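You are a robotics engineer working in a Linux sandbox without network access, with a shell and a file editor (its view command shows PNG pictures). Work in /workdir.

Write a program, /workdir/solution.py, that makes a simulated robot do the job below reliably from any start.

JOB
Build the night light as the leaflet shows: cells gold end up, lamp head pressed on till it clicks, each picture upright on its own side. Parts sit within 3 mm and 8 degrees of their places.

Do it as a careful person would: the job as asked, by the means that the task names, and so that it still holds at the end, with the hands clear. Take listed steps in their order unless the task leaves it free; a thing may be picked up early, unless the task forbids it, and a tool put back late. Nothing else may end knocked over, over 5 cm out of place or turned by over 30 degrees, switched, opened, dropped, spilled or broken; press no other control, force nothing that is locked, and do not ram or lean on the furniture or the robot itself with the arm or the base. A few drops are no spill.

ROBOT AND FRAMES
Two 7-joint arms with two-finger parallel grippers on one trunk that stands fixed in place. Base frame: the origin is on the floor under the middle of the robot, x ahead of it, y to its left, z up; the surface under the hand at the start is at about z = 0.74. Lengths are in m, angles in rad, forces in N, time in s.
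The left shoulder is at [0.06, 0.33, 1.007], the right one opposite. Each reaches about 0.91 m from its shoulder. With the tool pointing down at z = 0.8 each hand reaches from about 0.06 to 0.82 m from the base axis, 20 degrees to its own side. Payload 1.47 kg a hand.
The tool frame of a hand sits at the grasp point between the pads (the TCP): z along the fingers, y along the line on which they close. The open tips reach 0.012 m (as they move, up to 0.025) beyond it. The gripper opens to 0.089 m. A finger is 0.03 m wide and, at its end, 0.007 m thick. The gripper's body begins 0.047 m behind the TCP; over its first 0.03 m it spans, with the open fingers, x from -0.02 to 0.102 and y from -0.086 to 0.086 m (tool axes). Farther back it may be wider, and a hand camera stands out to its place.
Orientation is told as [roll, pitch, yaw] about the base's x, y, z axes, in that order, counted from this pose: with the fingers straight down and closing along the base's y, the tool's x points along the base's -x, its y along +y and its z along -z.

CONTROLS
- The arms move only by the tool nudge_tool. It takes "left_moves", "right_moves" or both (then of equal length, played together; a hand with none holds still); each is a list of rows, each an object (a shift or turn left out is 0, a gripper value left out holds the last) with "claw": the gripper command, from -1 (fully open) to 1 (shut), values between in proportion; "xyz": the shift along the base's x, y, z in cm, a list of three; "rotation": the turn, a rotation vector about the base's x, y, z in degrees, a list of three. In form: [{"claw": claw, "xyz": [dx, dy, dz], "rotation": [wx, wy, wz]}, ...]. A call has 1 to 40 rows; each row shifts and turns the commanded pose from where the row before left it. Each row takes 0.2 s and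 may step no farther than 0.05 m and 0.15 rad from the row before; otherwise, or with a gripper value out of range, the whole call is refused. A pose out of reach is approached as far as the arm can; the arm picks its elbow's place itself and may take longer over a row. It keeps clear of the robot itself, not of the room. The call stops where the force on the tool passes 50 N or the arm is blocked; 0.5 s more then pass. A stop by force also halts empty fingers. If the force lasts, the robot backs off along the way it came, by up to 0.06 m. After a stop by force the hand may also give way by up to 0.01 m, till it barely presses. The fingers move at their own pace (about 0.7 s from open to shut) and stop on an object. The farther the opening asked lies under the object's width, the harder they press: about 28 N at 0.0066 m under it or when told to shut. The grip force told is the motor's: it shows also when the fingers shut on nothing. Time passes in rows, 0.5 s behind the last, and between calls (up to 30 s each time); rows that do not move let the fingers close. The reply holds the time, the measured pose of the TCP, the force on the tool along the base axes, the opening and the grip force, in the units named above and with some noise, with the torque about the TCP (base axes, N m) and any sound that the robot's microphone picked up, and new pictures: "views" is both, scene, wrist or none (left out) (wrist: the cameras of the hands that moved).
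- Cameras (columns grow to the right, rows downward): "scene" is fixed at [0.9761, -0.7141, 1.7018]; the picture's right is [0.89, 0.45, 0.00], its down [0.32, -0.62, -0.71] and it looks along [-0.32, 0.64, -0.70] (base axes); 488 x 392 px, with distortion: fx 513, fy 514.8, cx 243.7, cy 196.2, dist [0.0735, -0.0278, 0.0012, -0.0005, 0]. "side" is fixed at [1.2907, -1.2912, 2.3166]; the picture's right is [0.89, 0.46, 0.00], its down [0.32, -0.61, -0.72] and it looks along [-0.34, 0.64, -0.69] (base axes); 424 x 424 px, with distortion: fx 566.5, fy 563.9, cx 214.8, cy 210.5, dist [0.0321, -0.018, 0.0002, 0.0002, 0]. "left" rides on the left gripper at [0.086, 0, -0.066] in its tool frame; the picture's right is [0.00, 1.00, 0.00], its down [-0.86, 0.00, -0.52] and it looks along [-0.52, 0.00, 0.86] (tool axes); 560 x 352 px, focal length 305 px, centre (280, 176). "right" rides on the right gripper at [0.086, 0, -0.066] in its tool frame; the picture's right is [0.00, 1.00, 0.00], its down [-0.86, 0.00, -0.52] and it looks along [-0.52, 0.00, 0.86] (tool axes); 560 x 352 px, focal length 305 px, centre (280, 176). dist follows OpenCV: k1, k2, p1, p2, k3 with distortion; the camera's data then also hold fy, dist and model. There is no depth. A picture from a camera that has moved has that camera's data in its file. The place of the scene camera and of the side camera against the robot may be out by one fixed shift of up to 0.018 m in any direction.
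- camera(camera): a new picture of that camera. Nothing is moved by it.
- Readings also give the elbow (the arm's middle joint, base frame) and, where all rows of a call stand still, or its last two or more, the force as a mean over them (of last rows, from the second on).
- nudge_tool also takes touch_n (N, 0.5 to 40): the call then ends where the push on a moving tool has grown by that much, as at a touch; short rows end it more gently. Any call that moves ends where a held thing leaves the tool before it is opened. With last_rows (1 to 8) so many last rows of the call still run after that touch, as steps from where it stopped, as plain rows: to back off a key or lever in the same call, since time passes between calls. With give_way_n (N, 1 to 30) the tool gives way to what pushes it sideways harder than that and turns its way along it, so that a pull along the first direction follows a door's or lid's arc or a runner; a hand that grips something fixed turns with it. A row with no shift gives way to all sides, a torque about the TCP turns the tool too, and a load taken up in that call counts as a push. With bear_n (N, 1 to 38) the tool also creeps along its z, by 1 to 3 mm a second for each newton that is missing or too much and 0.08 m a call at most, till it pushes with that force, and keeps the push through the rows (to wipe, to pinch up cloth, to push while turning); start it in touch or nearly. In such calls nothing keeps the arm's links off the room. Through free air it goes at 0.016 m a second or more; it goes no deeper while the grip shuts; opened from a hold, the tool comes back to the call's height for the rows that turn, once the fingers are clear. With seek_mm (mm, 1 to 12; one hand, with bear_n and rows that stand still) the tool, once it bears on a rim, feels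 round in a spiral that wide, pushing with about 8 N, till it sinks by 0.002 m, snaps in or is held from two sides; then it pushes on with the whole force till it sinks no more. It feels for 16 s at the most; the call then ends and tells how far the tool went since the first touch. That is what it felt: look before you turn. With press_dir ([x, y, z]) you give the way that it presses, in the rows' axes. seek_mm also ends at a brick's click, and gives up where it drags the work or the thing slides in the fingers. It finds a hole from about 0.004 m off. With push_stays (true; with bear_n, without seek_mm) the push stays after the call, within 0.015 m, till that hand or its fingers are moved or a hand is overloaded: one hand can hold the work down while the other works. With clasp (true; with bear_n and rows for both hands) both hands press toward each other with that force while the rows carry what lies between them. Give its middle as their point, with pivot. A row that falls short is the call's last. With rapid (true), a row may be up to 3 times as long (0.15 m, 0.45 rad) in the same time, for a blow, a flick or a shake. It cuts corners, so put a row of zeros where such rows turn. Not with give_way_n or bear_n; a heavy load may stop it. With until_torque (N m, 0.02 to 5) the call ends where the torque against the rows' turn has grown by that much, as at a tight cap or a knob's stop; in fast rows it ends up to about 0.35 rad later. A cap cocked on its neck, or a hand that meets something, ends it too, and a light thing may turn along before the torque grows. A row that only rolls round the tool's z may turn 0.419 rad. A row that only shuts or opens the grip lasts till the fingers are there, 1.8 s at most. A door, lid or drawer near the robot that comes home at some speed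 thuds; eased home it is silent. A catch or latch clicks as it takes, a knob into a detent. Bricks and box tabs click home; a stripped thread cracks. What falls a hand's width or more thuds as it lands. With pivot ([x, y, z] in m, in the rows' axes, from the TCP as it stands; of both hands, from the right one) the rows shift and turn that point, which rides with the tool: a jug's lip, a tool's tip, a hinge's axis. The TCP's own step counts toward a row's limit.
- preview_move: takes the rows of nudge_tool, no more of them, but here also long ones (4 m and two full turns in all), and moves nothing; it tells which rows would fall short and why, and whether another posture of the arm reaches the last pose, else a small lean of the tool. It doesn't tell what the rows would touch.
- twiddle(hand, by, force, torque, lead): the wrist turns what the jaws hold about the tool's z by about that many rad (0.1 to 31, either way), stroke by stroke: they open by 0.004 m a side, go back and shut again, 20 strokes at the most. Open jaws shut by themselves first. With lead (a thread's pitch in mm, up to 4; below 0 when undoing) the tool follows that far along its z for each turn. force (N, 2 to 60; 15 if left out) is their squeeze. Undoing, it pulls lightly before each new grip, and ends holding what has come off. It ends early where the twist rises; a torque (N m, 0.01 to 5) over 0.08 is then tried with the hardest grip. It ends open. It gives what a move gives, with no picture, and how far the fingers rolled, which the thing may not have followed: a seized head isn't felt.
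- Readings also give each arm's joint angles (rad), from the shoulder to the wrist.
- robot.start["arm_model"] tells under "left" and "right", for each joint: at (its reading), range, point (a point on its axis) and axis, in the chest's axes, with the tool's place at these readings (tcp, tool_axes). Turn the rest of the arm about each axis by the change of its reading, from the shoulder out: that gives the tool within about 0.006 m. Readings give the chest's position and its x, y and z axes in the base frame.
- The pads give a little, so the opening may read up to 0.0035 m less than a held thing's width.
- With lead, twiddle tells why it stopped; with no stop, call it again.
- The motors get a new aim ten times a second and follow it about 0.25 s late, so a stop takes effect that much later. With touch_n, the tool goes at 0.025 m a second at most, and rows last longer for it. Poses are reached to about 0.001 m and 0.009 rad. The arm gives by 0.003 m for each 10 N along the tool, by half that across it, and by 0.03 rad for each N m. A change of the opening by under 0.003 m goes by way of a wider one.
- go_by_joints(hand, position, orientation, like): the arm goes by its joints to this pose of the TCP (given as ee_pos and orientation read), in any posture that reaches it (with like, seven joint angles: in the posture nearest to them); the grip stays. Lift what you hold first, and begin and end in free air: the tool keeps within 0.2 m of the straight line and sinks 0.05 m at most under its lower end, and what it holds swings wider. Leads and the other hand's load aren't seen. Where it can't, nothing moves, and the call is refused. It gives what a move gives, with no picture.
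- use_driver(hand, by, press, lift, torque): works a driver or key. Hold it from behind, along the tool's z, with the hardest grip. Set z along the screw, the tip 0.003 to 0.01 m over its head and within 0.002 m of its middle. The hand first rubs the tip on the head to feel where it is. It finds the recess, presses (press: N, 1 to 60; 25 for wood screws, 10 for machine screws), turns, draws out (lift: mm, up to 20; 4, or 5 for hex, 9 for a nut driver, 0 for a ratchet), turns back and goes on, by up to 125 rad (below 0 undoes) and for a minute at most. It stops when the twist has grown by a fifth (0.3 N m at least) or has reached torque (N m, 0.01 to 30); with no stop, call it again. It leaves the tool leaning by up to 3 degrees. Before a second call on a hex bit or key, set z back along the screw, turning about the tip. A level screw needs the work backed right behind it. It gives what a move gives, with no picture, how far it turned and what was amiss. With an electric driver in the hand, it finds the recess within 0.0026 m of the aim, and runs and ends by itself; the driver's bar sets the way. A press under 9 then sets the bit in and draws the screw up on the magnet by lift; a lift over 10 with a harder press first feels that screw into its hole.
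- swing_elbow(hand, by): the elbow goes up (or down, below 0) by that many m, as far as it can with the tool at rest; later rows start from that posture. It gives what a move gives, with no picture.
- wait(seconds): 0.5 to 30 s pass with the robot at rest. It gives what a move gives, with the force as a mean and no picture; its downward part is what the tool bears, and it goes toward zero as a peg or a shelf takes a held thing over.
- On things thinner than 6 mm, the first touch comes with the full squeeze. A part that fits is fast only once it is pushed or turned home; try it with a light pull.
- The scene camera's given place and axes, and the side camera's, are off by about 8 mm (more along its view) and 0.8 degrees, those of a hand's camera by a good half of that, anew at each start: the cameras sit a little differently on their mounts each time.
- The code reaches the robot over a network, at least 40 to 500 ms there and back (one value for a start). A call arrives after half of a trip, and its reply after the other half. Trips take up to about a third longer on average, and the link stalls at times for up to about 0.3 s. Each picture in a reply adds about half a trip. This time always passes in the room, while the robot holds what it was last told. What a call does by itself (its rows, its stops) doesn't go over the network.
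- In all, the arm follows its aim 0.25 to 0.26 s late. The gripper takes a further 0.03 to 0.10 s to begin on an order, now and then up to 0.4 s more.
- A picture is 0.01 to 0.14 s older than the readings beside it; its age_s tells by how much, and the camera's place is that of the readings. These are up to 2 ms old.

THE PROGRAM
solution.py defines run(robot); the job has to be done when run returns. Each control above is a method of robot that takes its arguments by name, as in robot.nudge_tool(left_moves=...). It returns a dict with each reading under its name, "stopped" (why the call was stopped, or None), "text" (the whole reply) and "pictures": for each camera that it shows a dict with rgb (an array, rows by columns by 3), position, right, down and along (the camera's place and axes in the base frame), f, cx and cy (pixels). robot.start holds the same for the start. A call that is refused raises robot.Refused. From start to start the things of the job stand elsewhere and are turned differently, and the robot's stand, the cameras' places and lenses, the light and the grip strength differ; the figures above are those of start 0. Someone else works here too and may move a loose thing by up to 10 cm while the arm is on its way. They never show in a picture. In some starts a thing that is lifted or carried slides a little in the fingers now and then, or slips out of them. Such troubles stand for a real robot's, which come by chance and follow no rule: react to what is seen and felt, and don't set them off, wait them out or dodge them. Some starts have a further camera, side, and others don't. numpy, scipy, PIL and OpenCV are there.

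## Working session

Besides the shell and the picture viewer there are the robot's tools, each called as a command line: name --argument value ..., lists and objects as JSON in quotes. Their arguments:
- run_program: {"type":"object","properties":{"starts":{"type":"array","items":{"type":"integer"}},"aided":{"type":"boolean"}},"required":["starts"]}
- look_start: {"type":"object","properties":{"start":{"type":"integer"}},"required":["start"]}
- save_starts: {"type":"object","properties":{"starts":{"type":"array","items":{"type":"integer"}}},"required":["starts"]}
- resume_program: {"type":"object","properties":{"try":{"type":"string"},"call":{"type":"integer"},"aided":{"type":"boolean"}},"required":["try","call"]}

Start 0 reads:
t: 0.0
left_ee_pos: [0.4248, 0.1833, 1.0147]
left_orientation: [0.0, 0.0, 0.0]
left_ft_force: [-0.1, -0.5, -0.2]
left_ft_torque: [0.04, 0.02, -0.02]
left_finger_gap: 0.0886
left_gripper_force: 0.1
left_joint angles: [0.932, -0.323, -0.483, 2.192, -0.157, 1.243, -2.621]
left_elbow: [0.0492, 0.3823, 1.2999]
right_ee_pos: [0.3768, -0.1067, 1.0894]
right_orientation: [0.0, 0.0, 0.0]
right_ft_force: [-0.1, -0.8, -0.2]
right_ft_torque: [-0.01, 0.03, 0.01]
right_finger_gap: 0.089
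right_gripper_force: 0.2
right_joint angles: [0.934, -0.318, -0.265, 2.0, -0.082, 1.449, -2.45]
right_elbow: [0.0436, -0.3728, 1.3017]
chest position: [0.0, 0.0001, 1.0071]
chest axes: [[1.0, 0.0004, 0.0], [-0.0004, 1.0, 0.0], [0.0, 0.0, 1.0]]
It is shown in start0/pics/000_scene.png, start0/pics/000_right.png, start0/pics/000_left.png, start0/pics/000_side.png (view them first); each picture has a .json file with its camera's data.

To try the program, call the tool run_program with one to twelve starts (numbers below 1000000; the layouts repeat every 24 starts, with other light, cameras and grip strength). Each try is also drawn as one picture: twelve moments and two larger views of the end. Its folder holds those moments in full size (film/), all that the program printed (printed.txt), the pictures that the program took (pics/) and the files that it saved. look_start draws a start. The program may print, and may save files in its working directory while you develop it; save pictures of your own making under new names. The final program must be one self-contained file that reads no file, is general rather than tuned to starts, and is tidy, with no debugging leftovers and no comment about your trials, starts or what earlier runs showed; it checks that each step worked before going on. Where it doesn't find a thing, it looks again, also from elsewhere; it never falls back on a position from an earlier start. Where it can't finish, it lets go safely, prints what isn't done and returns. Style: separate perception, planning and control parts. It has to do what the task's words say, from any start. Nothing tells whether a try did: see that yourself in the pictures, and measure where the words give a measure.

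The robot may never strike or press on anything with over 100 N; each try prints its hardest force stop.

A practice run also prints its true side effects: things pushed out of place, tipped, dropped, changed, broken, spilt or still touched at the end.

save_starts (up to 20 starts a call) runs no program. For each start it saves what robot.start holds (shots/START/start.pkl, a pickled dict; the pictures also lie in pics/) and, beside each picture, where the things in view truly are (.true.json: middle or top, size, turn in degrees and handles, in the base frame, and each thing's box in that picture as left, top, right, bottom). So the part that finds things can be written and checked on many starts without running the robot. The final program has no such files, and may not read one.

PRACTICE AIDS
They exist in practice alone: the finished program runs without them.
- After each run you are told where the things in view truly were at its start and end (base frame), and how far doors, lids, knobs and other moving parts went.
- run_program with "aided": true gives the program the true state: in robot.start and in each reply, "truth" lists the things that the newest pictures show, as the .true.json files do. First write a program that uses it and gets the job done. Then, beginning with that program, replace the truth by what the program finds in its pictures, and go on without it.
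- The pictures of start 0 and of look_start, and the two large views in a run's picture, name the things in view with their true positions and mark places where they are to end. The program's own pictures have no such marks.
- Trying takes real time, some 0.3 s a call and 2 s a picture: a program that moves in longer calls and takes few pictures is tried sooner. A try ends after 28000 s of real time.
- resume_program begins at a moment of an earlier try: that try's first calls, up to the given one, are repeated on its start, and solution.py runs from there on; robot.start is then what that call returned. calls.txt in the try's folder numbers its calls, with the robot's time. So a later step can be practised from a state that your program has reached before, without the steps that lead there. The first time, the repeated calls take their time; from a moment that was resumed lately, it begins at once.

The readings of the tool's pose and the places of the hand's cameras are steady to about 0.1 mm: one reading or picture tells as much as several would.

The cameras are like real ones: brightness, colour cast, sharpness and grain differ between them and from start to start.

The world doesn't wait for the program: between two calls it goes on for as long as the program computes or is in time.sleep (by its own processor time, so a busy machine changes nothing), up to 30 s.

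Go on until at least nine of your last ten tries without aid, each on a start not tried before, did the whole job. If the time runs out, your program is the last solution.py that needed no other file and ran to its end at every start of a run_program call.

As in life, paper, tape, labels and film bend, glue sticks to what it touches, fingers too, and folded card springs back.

```bash
cd /workdir; ls -laR . | head -60; for f in start0/pics/*.json; do echo $f; cat $f; echo; done; nproc; free -g; python3 -c "import numpy, scipy, cv2, PIL, sys; print(sys.version, numpy.__version__, scipy.__version__, cv2.__version__, PIL.__version__)"
```

```text
.:
total 16
drwxr-xr-x  4 agent agent 4096 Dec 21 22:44 .
drwxr-xr-x 22 root  root  4096 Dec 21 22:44 ..
drwxr-xr-x  2 agent agent 4096 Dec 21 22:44 pics
drwxr-xr-x  3 agent agent 4096 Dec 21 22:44 start0

./pics:
total 8
drwxr-xr-x 2 agent agent 4096 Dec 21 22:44 .
drwxr-xr-x 4 agent agent 4096 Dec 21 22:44 ..

./start0:
total 12
drwxr-xr-x 3 agent agent 4096 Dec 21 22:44 .
drwxr-xr-x 4 agent agent 4096 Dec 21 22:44 ..
drwxr-xr-x 2 agent agent 4096 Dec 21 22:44 pics

./start0/pics:
total 1040
drwxr-xr-x 2 agent agent   4096 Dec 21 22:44 .
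drwxr-xr-x 3 agent agent   4096 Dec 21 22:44 ..
-rw-r--r-- 1 agent agent    195 Jan  1  1970 000_left.json
-rw-r--r-- 1 agent agent 255257 Jan  1  1970 000_left.png
-rw-r--r-- 1 agent agent    196 Jan  1  1970 000_right.json
-rw-r--r-- 1 agent agent 279453 Jan  1  1970 000_right.png
-rw-r--r-- 1 agent agent    277 Jan  1  1970 000_scene.json
-rw-r--r-- 1 agent agent 255709 Jan  1  1970 000_scene.png
-rw-r--r-- 1 agent agent    273 Jan  1  1970 000_side.json
-rw-r--r-- 1 agent agent 241230 Jan  1  1970 000_side.png
start0/pics/000_left.json
{"position": [0.3394, 0.1837, 1.081], "right": [-0.0009, 1.0, -0.0001], "down": [0.8557, 0.0008, 0.5174], "along": [0.5174, 0.0004, -0.8557], "f": 304.6, "cx": 280.0, "cy": 176.0, "age_s": 0.032}
start0/pics/000_right.json
{"position": [0.2908, -0.1056, 1.1545], "right": [-0.001, 1.0, -0.0002], "down": [0.8557, 0.0009, 0.5174], "along": [0.5174, 0.0004, -0.8557], "f": 304.6, "cx": 280.0, "cy": 176.0, "age_s": 0.034}
start0/pics/000_scene.json
{"position": [0.9761, -0.7141, 1.7018], "right": [0.8906, 0.4549, 0.0], "down": [0.3183, -0.6233, -0.7143], "along": [-0.3249, 0.6361, -0.6999], "f": 513.0, "cx": 243.7, "cy": 196.2, "fy": 514.8, "dist": [0.0735, -0.0278, 0.0012, -0.0005, 0], "model": "radial", "age_s": 0.052}
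start0/pics/000_side.json
{"position": [1.2907, -1.2912, 2.3166], "right": [0.8854, 0.4648, 0.0], "down": [0.3206, -0.6108, -0.724], "along": [-0.3365, 0.641, -0.6898], "f": 566.5, "cx": 214.8, "cy": 210.5, "fy": 563.9, "dist": [0.0321, -0.018, 0.0002, 0.0002, 0], "model": "radial", "age_s": 0.092}
2
               total        used        free      shared  buff/cache   available
Mem:               3           0           3           0           0           3
Swap:              0           0           0
3.13.15 (main, Aug  5 2026, 12:25:43) [GCC 15.3.0] 2.3.5 1.16.1 4.12.0 12.3.0
```

View /workdir/start0/pics/000_scene.png

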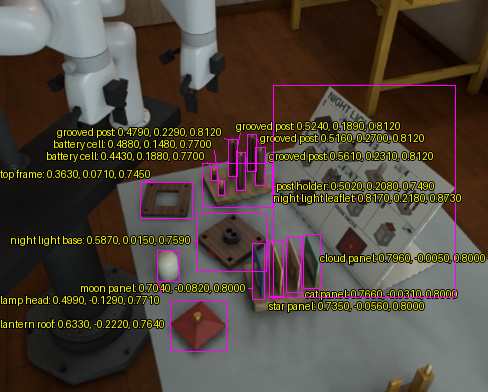

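View /workdir/start0/pics/000_right.png

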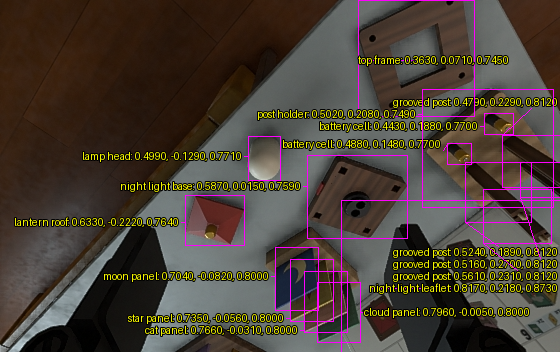

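View /workdir/start0/pics/000_left.png

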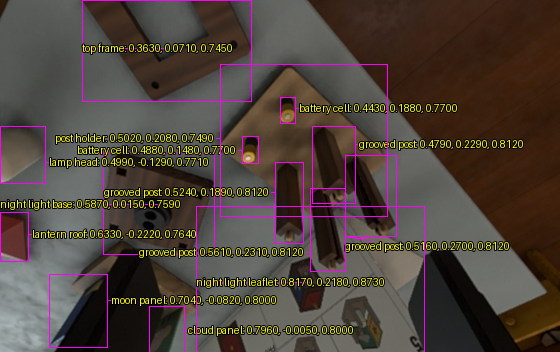

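View /workdir/start0/pics/000_side.png

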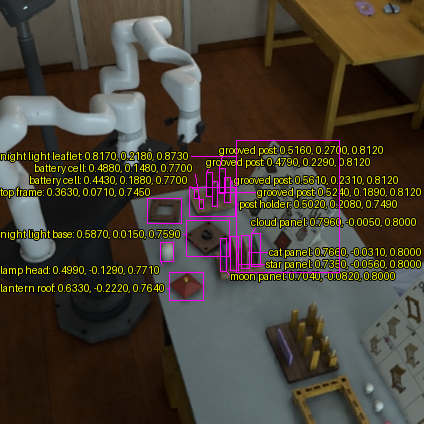

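save_starts --starts '[0,1,2,3,4,5,6,7,8,9,10,11]'

```text
shots/0: start.pkl, pics/000_scene.true.json, pics/000_right.true.json, pics/000_left.true.json, pics/000_side.true.json
shots/1: start.pkl, pics/000_scene.true.json, pics/000_right.true.json, pics/000_left.true.json, pics/000_side.true.json
shots/2: start.pkl, pics/000_scene.true.json, pics/000_right.true.json, pics/000_left.true.json, pics/000_side.true.json
shots/3: start.pkl, pics/000_scene.true.json, pics/000_right.true.json, pics/000_left.true.json, pics/000_side.true.json
shots/4: start.pkl, pics/000_scene.true.json, pics/000_right.true.json, pics/000_left.true.json, pics/000_side.true.json
shots/5: start.pkl, pics/000_scene.true.json, pics/000_right.true.json, pics/000_left.true.json, pics/000_side.true.json
shots/6: start.pkl, pics/000_scene.true.json, pics/000_right.true.json, pics/000_left.true.json, pics/000_side.true.json
shots/7: start.pkl, pics/000_scene.true.json, pics/000_right.true.json, pics/000_left.true.json, pics/000_side.true.json
shots/8: start.pkl, pics/000_scene.true.json, pics/000_right.true.json, pics/000_left.true.json, pics/000_side.true.json
shots/9: start.pkl, pics/000_scene.true.json, pics/000_right.true.json, pics/000_left.true.json, pics/000_side.true.json
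shots/10: start.pkl, pics/000_scene.true.json, pics/000_right.true.json, pics/000_left.true.json, pics/000_side.true.json
shots/11: start.pkl, pics/000_scene.true.json, pics/000_right.true.json, pics/000_left.true.json, pics/000_side.true.json
```

```bash
cd /workdir; ls -R shots/0; cat shots/0/pics/000_scene.true.json; echo; python3 -c "
import pickle
s=pickle.load(open('shots/0/start.pkl','rb'))
for k,v in s.items():
    if k=='pictures':
        for c,p in v.items(): print(c,{a:(b.shape if a=='rgb' else b) for a,b in p.items()})
    else: print(k,':',v)
"
```

```text
shots/0:
pics
start.pkl

shots/0/pics:
000_left.json
000_left.png
000_left.true.json
000_right.json
000_right.png
000_right.true.json
000_scene.json
000_scene.png
000_scene.true.json
000_side.json
000_side.png
000_side.true.json
{"time_s": 0.0, "things": [{"name": "night light base", "centre": [0.587, 0.015, 0.759], "size": [0.12, 0.124, 0.038], "yaw": -21.0, "tilt": 0, "foot_top_z": [0.74, 0.778], "box": [197, 213, 266, 271]}, {"name": "battery cell", "centre": [0.443, 0.188, 0.77], "size": [0.014, 0.014, 0.049], "yaw": -42.0, "tilt": 0, "foot_top_z": [0.746, 0.795], "box": [211, 167, 217, 180]}, {"name": "battery cell", "centre": [0.488, 0.148, 0.77], "size": [0.014, 0.014, 0.049], "yaw": -42.0, "tilt": 0, "foot_top_z": [0.746, 0.795], "box": [218, 180, 224, 195]}, {"name": "grooved post", "centre": [0.479, 0.229, 0.812], "size": [0.018, 0.018, 0.132], "yaw": -42.0, "tilt": 0, "foot_top_z": [0.746, 0.878], "box": [228, 139, 237, 176]}, {"name": "grooved post", "centre": [0.524, 0.189, 0.812], "size": [0.018, 0.018, 0.132], "yaw": -42.0, "tilt": 0, "foot_top_z": [0.746, 0.878], "box": [236, 152, 245, 190]}, {"name": "grooved post", "centre": [0.516, 0.27, 0.812], "size": [0.018, 0.018, 0.132], "yaw": -132.0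, "tilt": 0, "foot_top_z": [0.746, 0.878], "box": [247, 134, 256, 171]}, {"name": "grooved post", "centre": [0.561, 0.231, 0.812], "size": [0.018, 0.018, 0.132], "yaw": 48.0, "tilt": 0, "foot_top_z": [0.746, 0.878], "box": [255, 147, 265, 185]}, {"name": "cat panel", "centre": [0.766, -0.031, 0.8], "size": [0.084, 0.003, 0.109], "yaw": -50.0, "tilt": 0, "foot_top_z": [0.746, 0.855], "box": [286, 237, 301, 292]}, {"name": "moon panel", "centre": [0.704, -0.082, 0.8], "size": [0.084, 0.003, 0.109], "yaw": -50.0, "tilt": 0, "foot_top_z": [0.746, 0.855], "box": [252, 243, 264, 299]}, {"name": "cloud panel", "centre": [0.796, -0.005, 0.8], "size": [0.084, 0.003, 0.109], "yaw": -50.0, "tilt": 0, "foot_top_z": [0.746, 0.855], "box": [303, 234, 320, 288]}, {"name": "star panel", "centre": [0.735, -0.056, 0.8], "size": [0.084, 0.003, 0.109], "yaw": -50.0, "tilt": 0, "foot_top_z": [0.746, 0.855], "box": [269, 240, 283, 296]}, {"name": "top frame", "centre": [0.363, 0.071, 0.745], "size": [0.12, 0.12, 0.011], "yaw": -65.0, "tilt": 0, "foot_top_z": [0.74, 0.751], "box": [140, 182, 192, 218]}, {"name": "lantern roof", "centre": [0.633, -0.222, 0.764], "size": [0.084, 0.084, 0.048], "yaw": -111.0, "tilt": 0, "foot_top_z": [0.74, 0.788], "box": [170, 300, 226, 351]}, {"name": "lamp head", "centre": [0.499, -0.129, 0.771], "size": [0.046, 0.046, 0.063], "yaw": 116.0, "tilt": 0, "foot_top_z": [0.74, 0.803], "box": [157, 250, 179, 281]}, {"name": "post holder", "centre": [0.502, 0.208, 0.749], "size": [0.118, 0.158, 0.018], "yaw": -42.0, "tilt": 0, "foot_top_z": [0.74, 0.758], "box": [202, 163, 272, 207]}, {"name": "night light leaflet", "centre": [0.817, 0.218, 0.873], "size": [0.42, 0.193, 0.265], "yaw": -35.0, "tilt": 0, "foot_top_z": [0.74, 1.005], "box": [273, 85, 455, 297]}]}
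stopped : None
text : t: 0.0
left_ee_pos: [0.4248, 0.1833, 1.0147]
left_orientation: [0.0, 0.0, 0.0]
left_ft_force: [-0.1, -0.5, -0.2]
left_ft_torque: [0.04, 0.02, -0.02]
left_finger_gap: 0.0886
left_gripper_force: 0.1
left_joint angles: [0.932, -0.323, -0.483, 2.192, -0.157, 1.243, -2.621]
left_elbow: [0.0492, 0.3823, 1.2999]
right_ee_pos: [0.3768, -0.1067, 1.0894]
right_orientation: [0.0, 0.0, 0.0]
right_ft_force: [-0.1, -0.8, -0.2]
right_ft_torque: [-0.01, 0.03, 0.01]
right_finger_gap: 0.089
right_gripper_force: 0.2
right_joint angles: [0.934, -0.318, -0.265, 2.0, -0.082, 1.449, -2.45]
right_elbow: [0.0436, -0.3728, 1.3017]
chest position: [0.0, 0.0001, 1.0071]
chest axes: [[1.0, 0.0004, 0.0], [-0.0004, 1.0, 0.0], [0.0, 0.0, 1.0]]
t : 0.0
left_ee_pos : [0.4248, 0.1833, 1.0147]
left_orientation : [0.0, 0.0, 0.0]
left_ft_force : [-0.1, -0.5, -0.2]
left_ft_torque : [0.04, 0.02, -0.02]
left_finger_gap : 0.0886
left_gripper_force : 0.1
left_joint angles : [0.932, -0.323, -0.483, 2.192, -0.157, 1.243, -2.621]
left_elbow : [0.0492, 0.3823, 1.2999]
right_ee_pos : [0.3768, -0.1067, 1.0894]
right_orientation : [0.0, 0.0, 0.0]
right_ft_force : [-0.1, -0.8, -0.2]
right_ft_torque : [-0.01, 0.03, 0.01]
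right_finger_gap : 0.089
right_gripper_force : 0.2
right_joint angles : [0.934, -0.318, -0.265, 2.0, -0.082, 1.449, -2.45]
right_elbow : [0.0436, -0.3728, 1.3017]
chest position : [0.0, 0.0001, 1.0071]
chest axes : [[1.0, 0.0004, 0.0], [-0.0004, 1.0, 0.0], [0.0, 0.0, 1.0]]
scene {'position': array([ 0.9761, -0.7141,  1.7018]), 'right': array([0.8906, 0.4549, 0.    ]), 'down': array([ 0.3183, -0.6233, -0.7143]), 'along': array([-0.3249,  0.6361, -0.6999]), 'f': 513.0, 'cx': 243.7, 'cy': 196.2, 'fy': 514.8, 'dist': array([ 0.0735, -0.0278,  0.0012, -0.0005,  0.    ]), 'model': 'radial', 'age_s': 0.052, 'rgb': (392, 488, 3)}
right {'position': array([ 0.2908, -0.1056,  1.1545]), 'right': array([-1.e-03,  1.e+00, -2.e-04]), 'down': array([0.8557, 0.0009, 0.5174]), 'along': array([ 5.174e-01,  4.000e-04, -8.557e-01]), 'f': 304.6, 'cx': 280.0, 'cy': 176.0, 'age_s': 0.034, 'rgb': (352, 560, 3)}
left {'position': array([0.3394, 0.1837, 1.081 ]), 'right': array([-9.e-04,  1.e+00, -1.e-04]), 'down': array([8.557e-01, 8.000e-04, 5.174e-01]), 'along': array([ 5.174e-01,  4.000e-04, -8.557e-01]), 'f': 304.6, 'cx': 280.0, 'cy': 176.0, 'age_s': 0.032, 'rgb': (352, 560, 3)}
side {'position': array([ 1.2907, -1.2912,  2.3166]), 'right': array([0.8854, 0.4648, 0.    ]), 'down': array([ 0.3206, -0.6108, -0.724 ]), 'along': array([-0.3365,  0.641 , -0.6898]), 'f': 566.5, 'cx': 214.8, 'cy': 210.5, 'fy': 563.9, 'dist': array([ 0.0321, -0.018 ,  0.0002,  0.0002,  0.    ]), 'model': 'radial', 'age_s': 0.092, 'rgb': (424, 424, 3)}
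arm_model : {'left': {'at': [0.93218, -0.32358, -0.48433, 2.19144, -0.15708, 1.2425, -2.62061], 'range': [[-3.05433, 3.05433], [-2.02458, 2.05949], [-3.05433, 3.05433], [-0.05236, 3.15905], [-3.05433, 3.05433], [-1.65806, 3.10669], [-3.05433, 3.05433]], 'point': [[0.06, 0.33, 0.0], [0.06, 0.33, 0.0], [0.0045, 0.4048, 0.2778], [0.0504, 0.384, 0.2926], [0.3591, 0.221, 0.2545], [0.3591, 0.221, 0.2545], [0.425, 0.1832, 0.1575]], 'axis': [[0.0, 0.0, -1.0], [0.8029, 0.5961, 0.0], [0.1895, -0.2553, -0.9481], [0.4475, 0.882, -0.148], [-0.8212, 0.4708, 0.3226], [0.4974, 0.8675, 0.0001], [0.0, -0.0001, 1.0]], 'slides': [False, False, False, False, False, False, False], 'tcp': [0.425, 0.1832, 0.0077], 'tool_axes': [[-1.0, -0.0004, 0.0], [-0.0004, 1.0, 0.0001], [0.0, 0.0001, -1.0]]}, 'right': {'at': [0.93445, -0.31835, -0.26529, 2.0005, -0.08273, 1.44932, -2.44992], 'range': [[-3.05433, 3.05433], [-2.02458, 2.05949], [-3.05433, 3.05433], [-0.05236, 3.15905], [-3.05433, 3.05433], [-1.65806, 3.10669], [-3.05433, 3.05433]], 'point': [[0.06, -0.33, 0.0], [0.06, -0.33, 0.0], [0.0055, -0.4037, 0.2783], [0.0452, -0.3732, 0.2941], [0.3182, -0.1552, 0.3293], [0.3182, -0.1552, 0.3293], [0.3768, -0.1068, 0.2323]], 'axis': [[0.0, 0.0, 1.0], [-0.8043, 0.5943, 0.0], [-0.186, -0.2517, 0.9498], [-0.6282, 0.7737, 0.082], [0.7643, 0.6334, -0.1212], [-0.6381, 0.77, 0.0], [0.0, 0.0, -1.0]], 'slides': [False, False, False, False, False, False, False], 'tcp': [0.3768, -0.1068, 0.0825], 'tool_axes': [[-1.0, -0.0003, 0.0], [-0.0003, 1.0, 0.0], [0.0, 0.0, -1.0]]}}
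```

save_starts --starts '[12,13,14,15,16,17,18,19,20,21,22,23]'

```text
shots/12: start.pkl, pics/000_scene.true.json, pics/000_right.true.json, pics/000_left.true.json, pics/000_side.true.json
shots/13: start.pkl, pics/000_scene.true.json, pics/000_right.true.json, pics/000_left.true.json, pics/000_side.true.json
shots/14: start.pkl, pics/000_scene.true.json, pics/000_right.true.json, pics/000_left.true.json, pics/000_side.true.json
shots/15: start.pkl, pics/000_scene.true.json, pics/000_right.true.json, pics/000_left.true.json, pics/000_side.true.json
shots/16: start.pkl, pics/000_scene.true.json, pics/000_right.true.json, pics/000_left.true.json, pics/000_side.true.json
shots/17: start.pkl, pics/000_scene.true.json, pics/000_right.true.json, pics/000_left.true.json, pics/000_side.true.json
shots/18: start.pkl, pics/000_scene.true.json, pics/000_right.true.json, pics/000_left.true.json, pics/000_side.true.json
shots/19: start.pkl, pics/000_scene.true.json, pics/000_right.true.json, pics/000_left.true.json, pics/000_side.true.json
shots/20: start.pkl, pics/000_scene.true.json, pics/000_right.true.json, pics/000_left.true.json, pics/000_side.true.json
shots/21: start.pkl, pics/000_scene.true.json, pics/000_right.true.json, pics/000_left.true.json, pics/000_side.true.json
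shots/22: start.pkl, pics/000_scene.true.json, pics/000_right.true.json, pics/000_left.true.json, pics/000_side.true.json
shots/23: start.pkl, pics/000_scene.true.json, pics/000_right.true.json, pics/000_left.true.json, pics/000_side.true.json
```

```bash
cd /workdir; mkdir -p tmp; cat > tmp/mont.py <<'E'
import sys, pickle, numpy as np, cv2
def mont(ims, cols):
    h=max(i.shape[0] for i in ims); w=max(i.shape[1] for i in ims)
    rows=(len(ims)+cols-1)//cols
    o=np.zeros((rows*h,cols*w,3),np.uint8)
    for k,i in enumerate(ims):
        if i.ndim==2: i=np.dstack([i]*3)
        o[(k//cols)*h:(k//cols)*h+i.shape[0],(k%cols)*w:(k%cols)*w+i.shape[1]]=i
    return o
E
python3 - <<'E'
import sys; sys.path.insert(0,'tmp')
from mont import *
import json
for j in range(2):
    ims=[]
    for s in range(12*j,12*j+12):
        im=cv2.imread(f'shots/{s}/pics/000_scene.png'); cv2.putText(im,str(s),(5,20),0,0.7,(0,255,255),2); ims.append(im)
    cv2.imwrite(f'tmp/m{j}.png',mont(ims,4))
for s in range(24):
    T={}
    import glob
    for f in glob.glob(f'shots/{s}/pics/*.true.json'):
        for t in json.load(open(f))['things']:
            T[(t['name'],tuple(t['centre']))]=t
    print(s, len(glob.glob(f'shots/{s}/pics/*.true.json')))
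    seen=set()
    for k,t in sorted(T.items()):
        print('   ',t['name'][:16],t['centre'],t['size'] if t['name'] not in seen else '',t['yaw']) if s<3 else None
        seen.add(t['name'])
E
```

```text
0 4
    battery cell [0.443, 0.188, 0.77] [0.014, 0.014, 0.049] -42.0
    battery cell [0.488, 0.148, 0.77]  -42.0
    cat panel [0.766, -0.031, 0.8] [0.084, 0.003, 0.109] -50.0
    cloud panel [0.796, -0.005, 0.8] [0.084, 0.003, 0.109] -50.0
    grooved post [0.479, 0.229, 0.812] [0.018, 0.018, 0.132] -42.0
    grooved post [0.516, 0.27, 0.812]  -132.0
    grooved post [0.524, 0.189, 0.812]  -42.0
    grooved post [0.561, 0.231, 0.812]  48.0
    lamp head [0.499, -0.129, 0.771] [0.046, 0.046, 0.063] 116.0
    lantern roof [0.633, -0.222, 0.764] [0.084, 0.084, 0.048] -111.0
    moon panel [0.704, -0.082, 0.8] [0.084, 0.003, 0.109] -50.0
    night light base [0.587, 0.015, 0.759] [0.12, 0.124, 0.038] -21.0
    night light leaf [0.817, 0.218, 0.873] [0.42, 0.193, 0.265] -35.0
    post holder [0.502, 0.208, 0.749] [0.118, 0.158, 0.018] -42.0
    star panel [0.735, -0.056, 0.8] [0.084, 0.003, 0.109] -50.0
    top frame [0.363, 0.071, 0.745] [0.12, 0.12, 0.011] -65.0
1 4
    battery cell [0.422, 0.204, 0.77] [0.014, 0.014, 0.049] -38.0
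    battery cell [0.47, 0.167, 0.77]  -38.0
    cat panel [0.69, -0.023, 0.8] [0.084, 0.003, 0.109] -24.0
    cloud panel [0.706, 0.013, 0.8] [0.084, 0.003, 0.109] -24.0
    grooved post [0.456, 0.247, 0.812] [0.018, 0.018, 0.132] -38.0
    grooved post [0.49, 0.291, 0.812]  -128.0
    grooved post [0.504, 0.21, 0.812]  -38.0
    grooved post [0.537, 0.254, 0.812]  52.0
    lamp head [0.385, -0.029, 0.771] [0.046, 0.046, 0.063] -163.0
    lantern roof [0.603, -0.202, 0.764] [0.084, 0.084, 0.048] -101.0
    moon panel [0.657, -0.096, 0.8] [0.084, 0.003, 0.109] -24.0
    night light base [0.518, 0.052, 0.759] [0.12, 0.124, 0.038] -42.0
    panel holder [0.682, -0.042, 0.755] [0.108, 0.158, 0.03] -24.0
    post holder [0.48, 0.228, 0.749] [0.118, 0.158, 0.018] -38.0
    star panel [0.673, -0.059, 0.8] [0.084, 0.003, 0.109] -24.0
    top frame [0.314, 0.127, 0.745] [0.12, 0.12, 0.011] -41.0
2 4
    battery cell [0.42, 0.184, 0.77] [0.014, 0.014, 0.049] -40.0
    battery cell [0.466, 0.146, 0.77]  -40.0
    cat panel [0.734, -0.026, 0.8] [0.084, 0.003, 0.109] -37.0
    cloud panel [0.758, 0.006, 0.8] [0.084, 0.003, 0.109] -37.0
    grooved post [0.455, 0.226, 0.812] [0.018, 0.018, 0.132] -40.0
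    grooved post [0.49, 0.269, 0.812]  -130.0
    grooved post [0.501, 0.188, 0.812]  -40.0
    grooved post [0.536, 0.23, 0.812]  50.0
    lamp head [0.405, -0.037, 0.771] [0.046, 0.046, 0.063] -78.0
    lantern roof [0.644, -0.214, 0.764] [0.084, 0.084, 0.048] 62.0
    moon panel [0.686, -0.091, 0.8] [0.084, 0.003, 0.109] -37.0
    night light base [0.549, 0.004, 0.759] [0.12, 0.124, 0.038] -50.0
    panel holder [0.722, -0.044, 0.755] [0.108, 0.158, 0.03] -37.0
    post holder [0.478, 0.206, 0.749] [0.118, 0.158, 0.018] -40.0
    star panel [0.71, -0.059, 0.8] [0.084, 0.003, 0.109] -37.0
    top frame [0.362, 0.091, 0.745] [0.12, 0.12, 0.011] -47.0
3 4
4 4
5 4
6 4
7 4
8 4
9 4
10 4
11 4
12 4
13 4
14 4
15 4
16 4
17 4
18 4
19 4
20 4
21 4
22 4
23 4
```

View /workdir/tmp/m0.png

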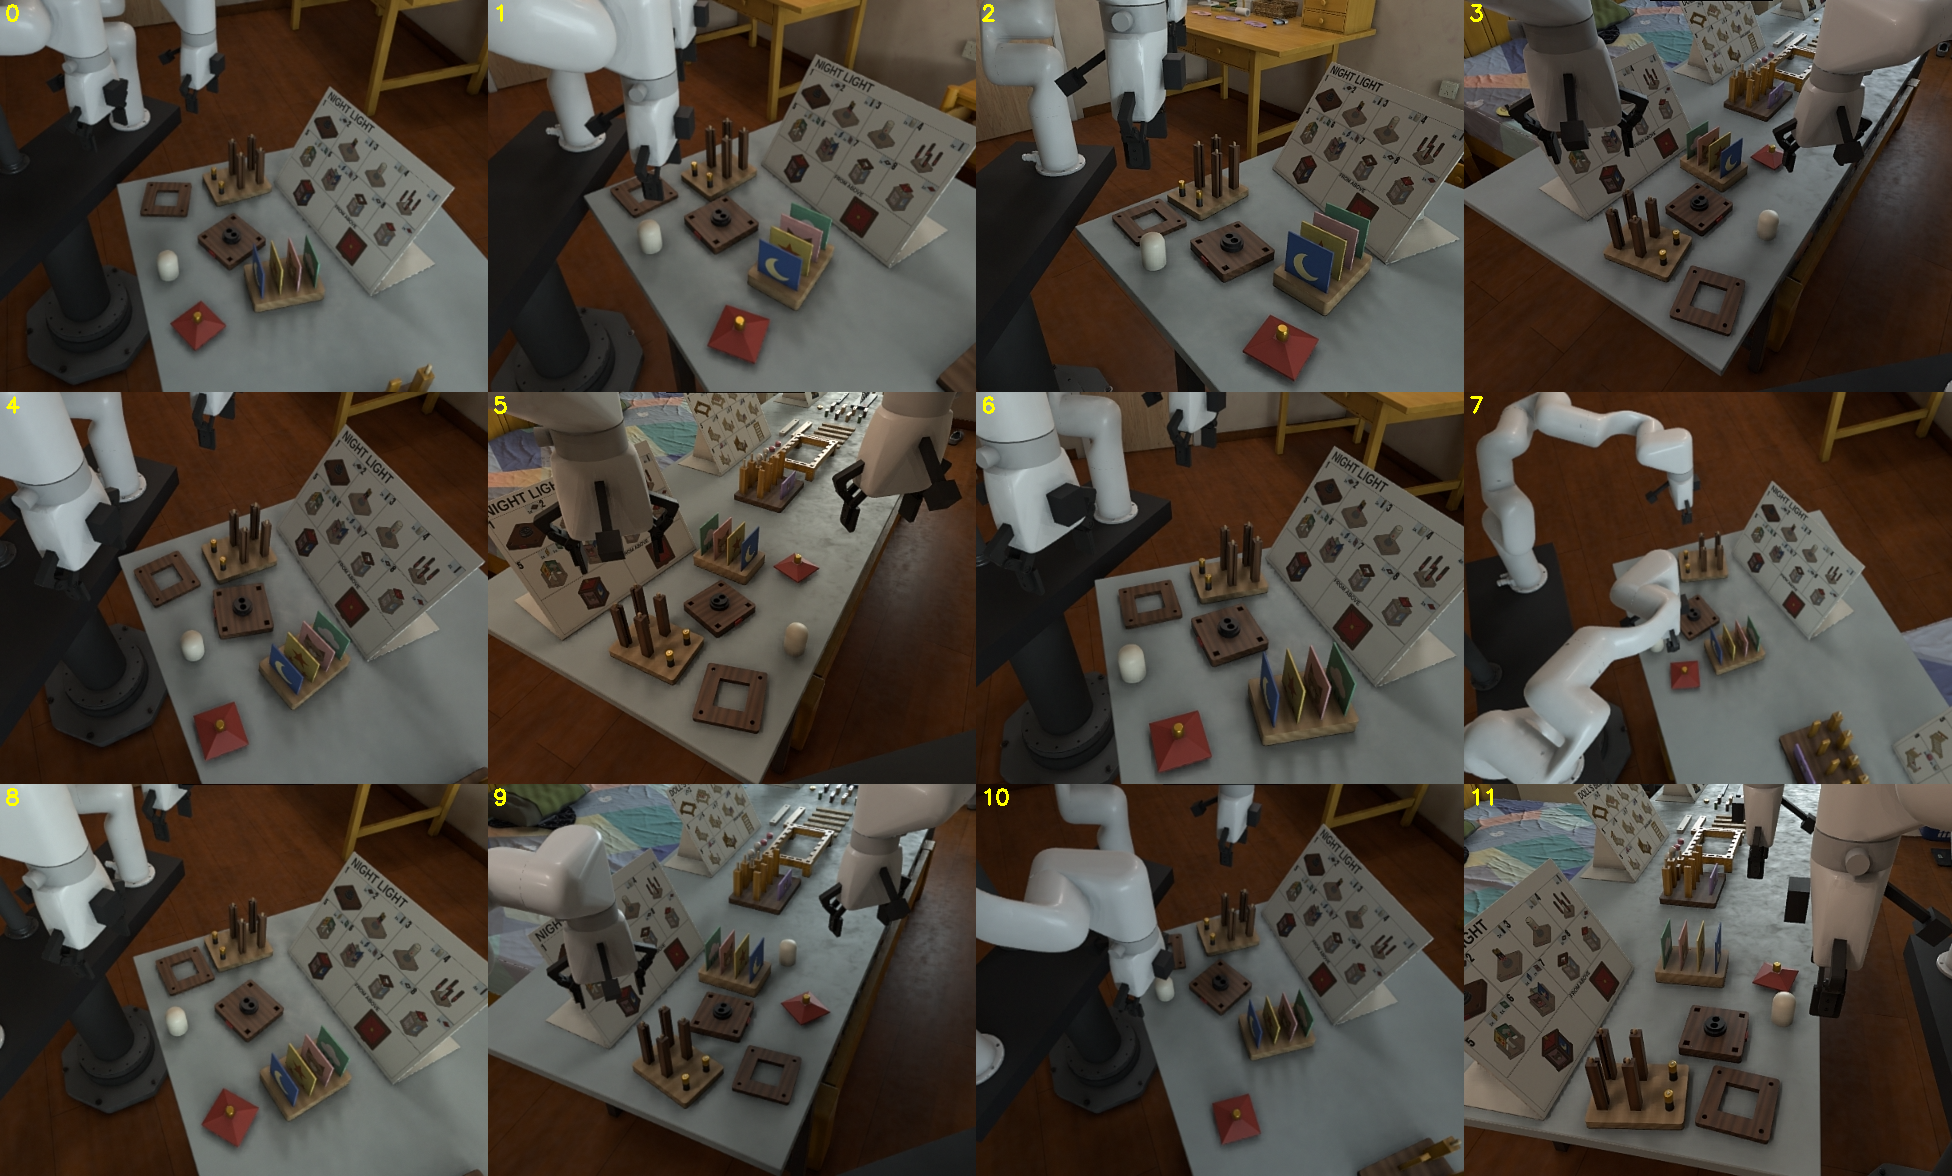

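View /workdir/tmp/m1.png

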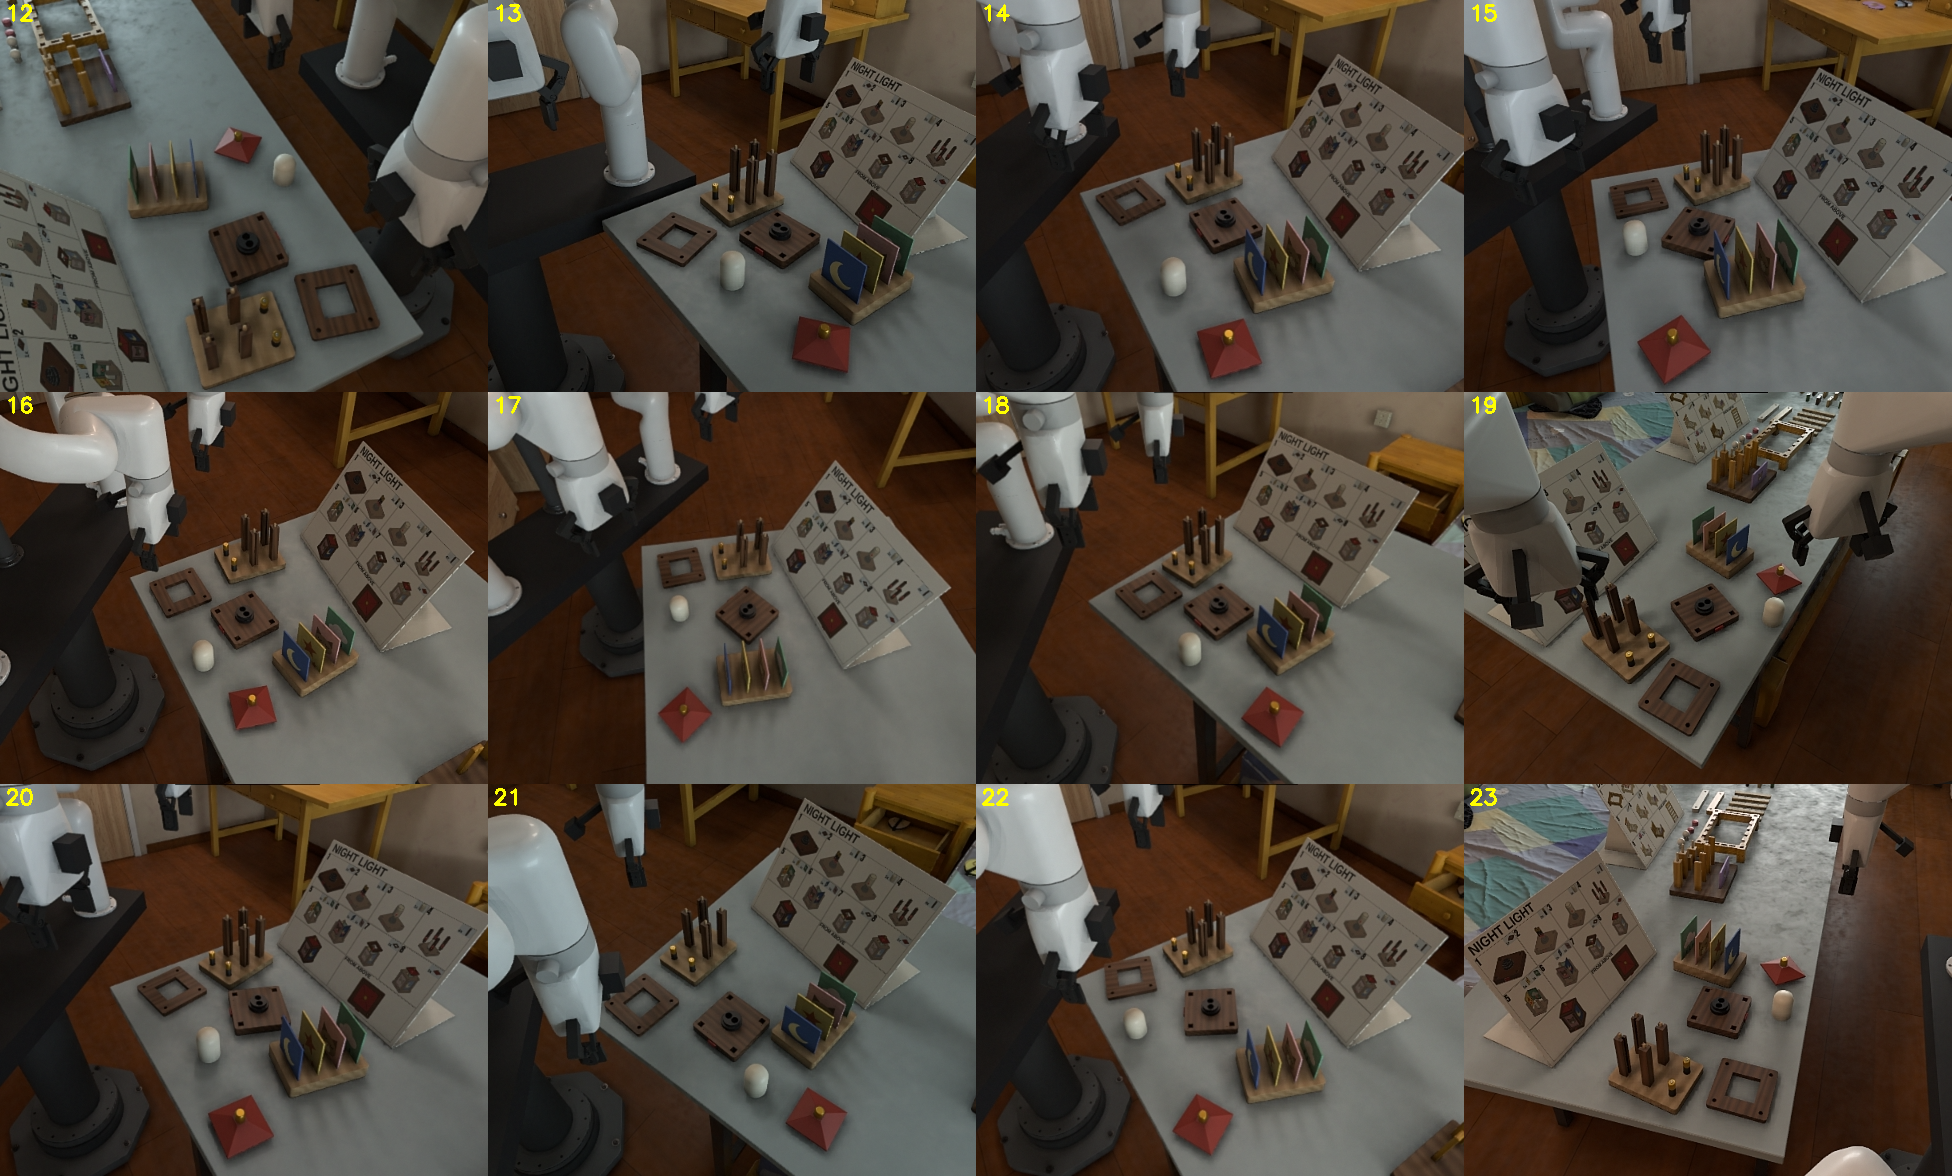

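```bash
cd /workdir; cat > tmp/truth.py <<'E'
import json,glob,numpy as np
def truth(s):
    T={}
    for f in glob.glob(f'/workdir/shots/{s}/pics/*.true.json'):
        for t in json.load(open(f))['things']:
            T[(t['name'],tuple(t['centre']))]=t
    D={}
    for k,t in sorted(T.items()): D.setdefault(t['name'],[]).append(t)
    return D
E
python3 - <<'E'
import sys; sys.path.insert(0,'tmp')
from truth import *
import pickle
names=['night light base','post holder','panel holder','top frame','lamp head','lantern roof','night light leaflet']
for s in range(24):
    D=truth(s); st=pickle.load(open(f'shots/{s}/start.pkl','rb'))
    print('%2d'%s,' | '.join(('%.3f %6.3f %4d'%(D[n][0]['centre'][0],D[n][0]['centre'][1],D[n][0]['yaw']) if n in D else ' '*17) for n in names), D['night light base'][0]['foot_top_z'], list(st['pictures']))
for s in range(24):
    D=truth(s); st=pickle.load(open(f'shots/{s}/start.pkl','rb'))
    print(s,st['left_ee_pos'],st['left_orientation'],st['right_ee_pos'],st['right_orientation'],st['chest position'],round(st['pictures']['left']['f'],1),round(st['pictures']['right']['f'],1),[t['yaw']-D['post holder'][0]['yaw'] for t in D['grooved post']] if 'post holder' in D else '', set(D)-set(names)-{'grooved post','battery cell','cat panel','moon panel','star panel','cloud panel'})
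E
```

```text
 0 0.587  0.015  -21 | 0.502  0.208  -42 |                   | 0.363  0.071  -65 | 0.499 -0.129  116 | 0.633 -0.222 -111 | 0.817  0.218  -35 [0.74, 0.778] ['scene', 'right', 'left', 'side']
 1 0.518  0.052  -42 | 0.480  0.228  -38 | 0.682 -0.042  -24 | 0.314  0.127  -41 | 0.385 -0.029 -163 | 0.603 -0.202 -101 |                   [0.74, 0.778] ['scene', 'right', 'left', 'side']
 2 0.549  0.004  -50 | 0.478  0.206  -40 | 0.722 -0.044  -37 | 0.362  0.091  -47 | 0.405 -0.037  -78 | 0.644 -0.214   62 |                   [0.74, 0.778] ['scene', 'right', 'left', 'side']
 3 0.591  0.030  -51 | 0.494  0.165  -35 | 0.742 -0.036  -53 | 0.344  0.058  -30 | 0.491 -0.110   37 | 0.758 -0.207  -54 |                   [0.74, 0.778] ['scene', 'right', 'left', 'side']
 4 0.518  0.052  -60 | 0.456  0.203  -46 |                   | 0.317  0.078  -38 | 0.454 -0.074  -43 | 0.571 -0.209 -141 | 0.730  0.247  -45 [0.74, 0.778] ['scene', 'right', 'left', 'side']
 5 0.555  0.063  -62 | 0.482  0.217  -43 |                   | 0.331  0.097  -27 | 0.409 -0.063  -22 | 0.645 -0.164 -153 | 0.755  0.295  -54 [0.74, 0.778] ['scene', 'right', 'left', 'side']
 6 0.567  0.047  -39 | 0.489  0.203  -47 |                   | 0.371  0.052  -45 | 0.452 -0.115  -25 | 0.603 -0.194  135 | 0.755  0.268  -39 [0.74, 0.778] ['scene', 'right', 'left', 'side']
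 7 0.538 -0.010  -73 | 0.635  0.185 -101 | 0.618 -0.164  -88 | 0.449  0.192  -83 | 0.399 -0.064  124 | 0.452 -0.192 -104 |                   [0.74, 0.778] ['scene', 'right', 'left', 'side']
 8 0.599 -0.018  -26 | 0.494  0.163  -45 |                   | 0.396  0.035  -41 | 0.461 -0.120  -29 | 0.660 -0.263   83 |                   [0.74, 0.778] ['scene', 'right', 'left', 'side']
 9 0.599  0.038  -38 | 0.486  0.178  -59 |                   | 0.410  0.004  -38 | 0.744 -0.192 -160 | 0.557 -0.153  -80 | 0.809  0.214  -48 [0.74, 0.778] ['scene', 'right', 'left', 'side']
10 0.502  0.071  -21 | 0.449  0.253  -50 |                   | 0.305  0.116  -58 | 0.376  0.001   80 | 0.663 -0.224  -53 | 0.724  0.296  -45 [0.74, 0.778] ['scene', 'right', 'left', 'side']
11 0.593 -0.008  -90 | 0.695  0.159  -81 | 0.686 -0.208  -87 | 0.526  0.139  -95 | 0.467 -0.081 -108 | 0.490 -0.206 -104 |                   [0.74, 0.778] ['scene', 'right', 'left', 'side']
12 0.548  0.025  -92 | 0.636  0.177  -97 | 0.644 -0.170 -106 | 0.450  0.188 -103 | 0.404 -0.104  -14 | 0.457 -0.225   43 |                   [0.74, 0.778] ['scene', 'right', 'left', 'side']
13 0.483  0.454    7 | 0.328  0.480   -1 |                   | 0.353  0.289 -160 | 0.517  0.306 -120 | 0.717  0.333   37 | 0.481  0.746  -14 [0.74, 0.778] ['scene', 'right', 'left', 'side']
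14 0.610  0.072  -47 | 0.517  0.221  -43 |                   | 0.375  0.098  -36 | 0.561 -0.108  -41 | 0.693 -0.209  123 | 0.857  0.250  -56 [0.74, 0.778] ['scene', 'right', 'left', 'side']
15 0.635 -0.067   95 | 0.565  0.115  -33 | 0.786 -0.143  -47 | 0.438 -0.020   47 | 0.534 -0.159   42 | 0.728 -0.322   64 |                   [0.74, 0.778] ['scene', 'right', 'left', 'side']
16 0.568 -0.026  -41 | 0.521  0.175  -51 | 0.754 -0.089  -39 | 0.388  0.014  -45 | 0.517 -0.162   21 | 0.654 -0.241  -61 |                   [0.74, 0.778] ['scene', 'right', 'left', 'side']
17 0.640  0.009  -98 | 0.523  0.155  -45 | 0.749 -0.126  -46 | 0.397  0.032   51 | 0.495 -0.088   59 | 0.674 -0.281 -100 |                   [0.74, 0.778] ['scene', 'right', 'left', 'side']
18 0.593  0.012  -51 | 0.544  0.198  -42 |                   | 0.423  0.079  -49 | 0.530 -0.110    6 | 0.687 -0.252  -41 | 0.846  0.246  -55 [0.74, 0.778] ['scene', 'right', 'left', 'side']
19 0.606 -0.087  -70 | 0.559  0.103  -54 |                   | 0.413  0.007  -42 | 0.554 -0.238  -10 | 0.671 -0.296  106 | 0.811  0.202  -43 [0.74, 0.778] ['scene', 'right', 'left', 'side']
20 0.643 -0.019  -69 | 0.558  0.139  -33 |                   | 0.429  0.008 -127 | 0.569 -0.153  -59 | 0.665 -0.294   38 |                   [0.74, 0.778] ['scene', 'right', 'left', 'side']
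21 0.599 -0.090  -50 | 0.549  0.130  -47 |                   | 0.407 -0.002  -50 | 0.628 -0.230  109 | 0.729 -0.309  136 |                   [0.74, 0.778] ['scene', 'right', 'left', 'side']
22 0.572  0.022  -76 | 0.495  0.220  -46 | 0.745 -0.102  -68 | 0.347  0.094   27 | 0.418 -0.057  -73 | 0.618 -0.239   71 |                   [0.74, 0.778] ['scene', 'right', 'left', 'side']
23 0.637 -0.015  -94 |                   | 0.705 -0.174 -101 | 0.542  0.177  -92 | 0.501 -0.055 -117 | 0.521 -0.195  128 |                   [0.74, 0.778] ['scene', 'right', 'left', 'side']
0 [0.4248, 0.1833, 1.0147] [0.0, 0.0, 0.0] [0.3768, -0.1067, 1.0894] [0.0, 0.0, 0.0] [0.0, 0.0001, 1.0071] 304.6 304.6 [0.0, -90.0, 0.0, 90.0] set()
1 [0.4161, 0.2025, 1.042] [0.0, -0.002, 0.002] [0.4554, -0.0832, 0.9812] [0.0, 0.0, 0.0] [-0.0002, -0.0001, 1.0071] 304.6 304.6 [0.0, -90.0, 0.0, 90.0] set()
2 [0.418, 0.1984, 1.0912] [0.0, 0.0, 0.0] [0.4441, -0.1305, 1.035] [0.0, 0.0, 0.0] [0.0, -0.0002, 1.007] 304.6 304.6 [0.0, -90.0, 0.0, 90.0] set()
3 [0.4071, 0.2199, 1.0893] [0.0, 0.0, 0.0] [0.437, -0.1525, 0.9928] [0.0, 0.0, 0.0] [-0.0001, -0.0001, 1.0072] 304.6 304.6 [0.0, -90.0, 0.0, 90.0] set()
4 [0.4087, 0.2173, 1.0866] [0.0, 0.0, 0.0] [0.3668, -0.1372, 1.079] [0.0, 0.0, 0.0] [-0.0, -0.0001, 1.0069] 304.6 304.6 [0.0, -90.0, 0.0, 90.0] set()
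5 [0.3945, 0.2421, 1.0617] [0.0, 0.0, 0.0] [0.3678, -0.1344, 1.0809] [0.0, 0.0, 0.0] [0.0, -0.0001, 1.0072] 304.6 304.6 [0.0, -90.0, 0.0, 90.0] set()
6 [0.4168, 0.2016, 1.0464] [0.0, 0.0, 0.0] [0.4261, -0.1804, 1.0335] [0.0, 0.0, 0.0] [0.0001, -0.0001, 1.007] 304.6 304.6 [0.0, 0.0, -90.0, 90.0] set()
7 [0.5868, 0.2359, 0.9848] [0.0, 0.0, 0.0] [0.4142, -0.207, 1.0422] [0.0, -0.002, -0.002] [0.0001, -0.0, 1.007] 304.6 304.6 [0.0, 0.0, 90.0, 270.0] set()
8 [0.3621, 0.1497, 1.087] [0.0, 0.0, 0.0] [0.4208, -0.1928, 1.0744] [0.0, 0.0, 0.0] [-0.0, -0.0001, 1.0072] 304.6 304.6 [0.0, -90.0, 0.0, 90.0] set()
9 [0.4548, 0.2801, 1.0304] [-0.002, -0.002, 0.002] [0.4296, -0.1723, 1.0754] [0.0, 0.0, 0.0] [-0.0001, -0.0001, 1.0069] 304.6 304.6 [0.0, 0.0, -90.0, 90.0] set()
10 [0.4376, 0.3063, 0.9971] [0.0, 0.0, 0.002] [0.4423, -0.1361, 0.9885] [0.0, 0.0, 0.0] [-0.0001, 0.0, 1.0072] 304.6 304.6 [0.0, 0.0, -90.0, 90.0] set()
11 [0.4308, 0.1687, 1.0509] [0.0, 0.0, 0.0] [0.5531, -0.2572, 1.0012] [0.0, 0.0, 0.0] [-0.0001, 0.0001, 1.007] 304.6 304.6 [0.0, 0.0, -90.0, 90.0] set()
12 [0.4494, 0.2368, 1.05] [0.0, 0.0, 0.0] [0.418, -0.1988, 1.0196] [0.0, 0.0, 0.0] [0.0001, -0.0001, 1.007] 304.6 304.6 [0.0, 0.0, 90.0, 270.0] set()
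13 [0.4311, 0.4893, 1.0649] [0.0, 0.0, 0.0] [0.3904, 0.0297, 1.0792] [0.0, 0.0, 0.0] [-0.0, 0.0, 1.0069] 304.6 304.6 [0.0, -90.0, 0.0, 90.0] set()
14 [0.4703, 0.2529, 0.9854] [0.0, 0.0, 0.0] [0.4444, -0.1296, 1.0474] [0.0, 0.0, 0.0] [0.0, -0.0001, 1.007] 304.6 304.6 [0.0, -90.0, 0.0, 90.0] set()
15 [0.437, 0.1528, 1.0429] [0.0, 0.0, 0.002] [0.5133, -0.2912, 0.9863] [0.0, 0.0, 0.002] [0.0001, 0.0, 1.0069] 304.6 304.6 [0.0, -90.0, 0.0, 90.0] set()
16 [0.437, 0.1524, 1.0695] [0.0, 0.0, 0.0] [0.442, -0.1368, 1.0524] [0.0, 0.0, 0.0] [-0.0001, 0.0, 1.007] 304.6 304.6 [0.0, 0.0, -90.0, 90.0] set()
17 [0.4118, 0.2111, 1.096] [0.0, 0.0, 0.0] [0.4342, -0.1598, 1.065] [0.0, 0.0, 0.0] [-0.0, 0.0001, 1.0068] 304.6 304.6 [0.0, -90.0, 0.0, 90.0] set()
18 [0.4667, 0.2592, 0.9849] [0.0, 0.0, 0.002] [0.3783, -0.1008, 1.0807] [0.0, -0.002, 0.0] [-0.0001, -0.0001, 1.0069] 304.6 304.6 [0.0, -90.0, 0.0, 90.0] set()
19 [0.4325, 0.1647, 1.0429] [0.0, 0.0, 0.0] [0.4472, -0.2534, 1.0462] [0.0, 0.0, 0.0] [-0.0001, -0.0002, 1.0069] 304.6 304.6 [0.0, 0.0, -90.0, 90.0] set()
20 [0.4216, 0.191, 1.0847] [0.0, 0.0, 0.0] [0.4036, -0.2266, 1.073] [0.0, 0.0, 0.0] [0.0001, -0.0, 1.0069] 304.6 304.6 [0.0, -90.0, 0.0, 90.0] set()
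21 [0.4464, 0.122, 1.0259] [0.0, 0.0, 0.0] [0.3937, -0.2431, 1.0436] [0.0, 0.0, 0.0] [-0.0002, -0.0002, 1.007] 304.6 304.6 [0.0, 0.0, -90.0, 90.0] set()
22 [0.4083, 0.2179, 1.0805] [0.0, 0.0, 0.0] [0.4317, -0.1672, 1.0479] [0.0, 0.0, 0.0] [0.0, 0.0001, 1.0071] 304.6 304.6 [0.0, -90.0, 0.0, 90.0] set()
23 [0.4405, 0.6791, 1.0039] [0.0, 0.0, 0.0] [0.4138, -0.2071, 1.033] [0.0, 0.0, 0.0] [-0.0001, 0.0001, 1.0068] 304.6 304.6  set()
```

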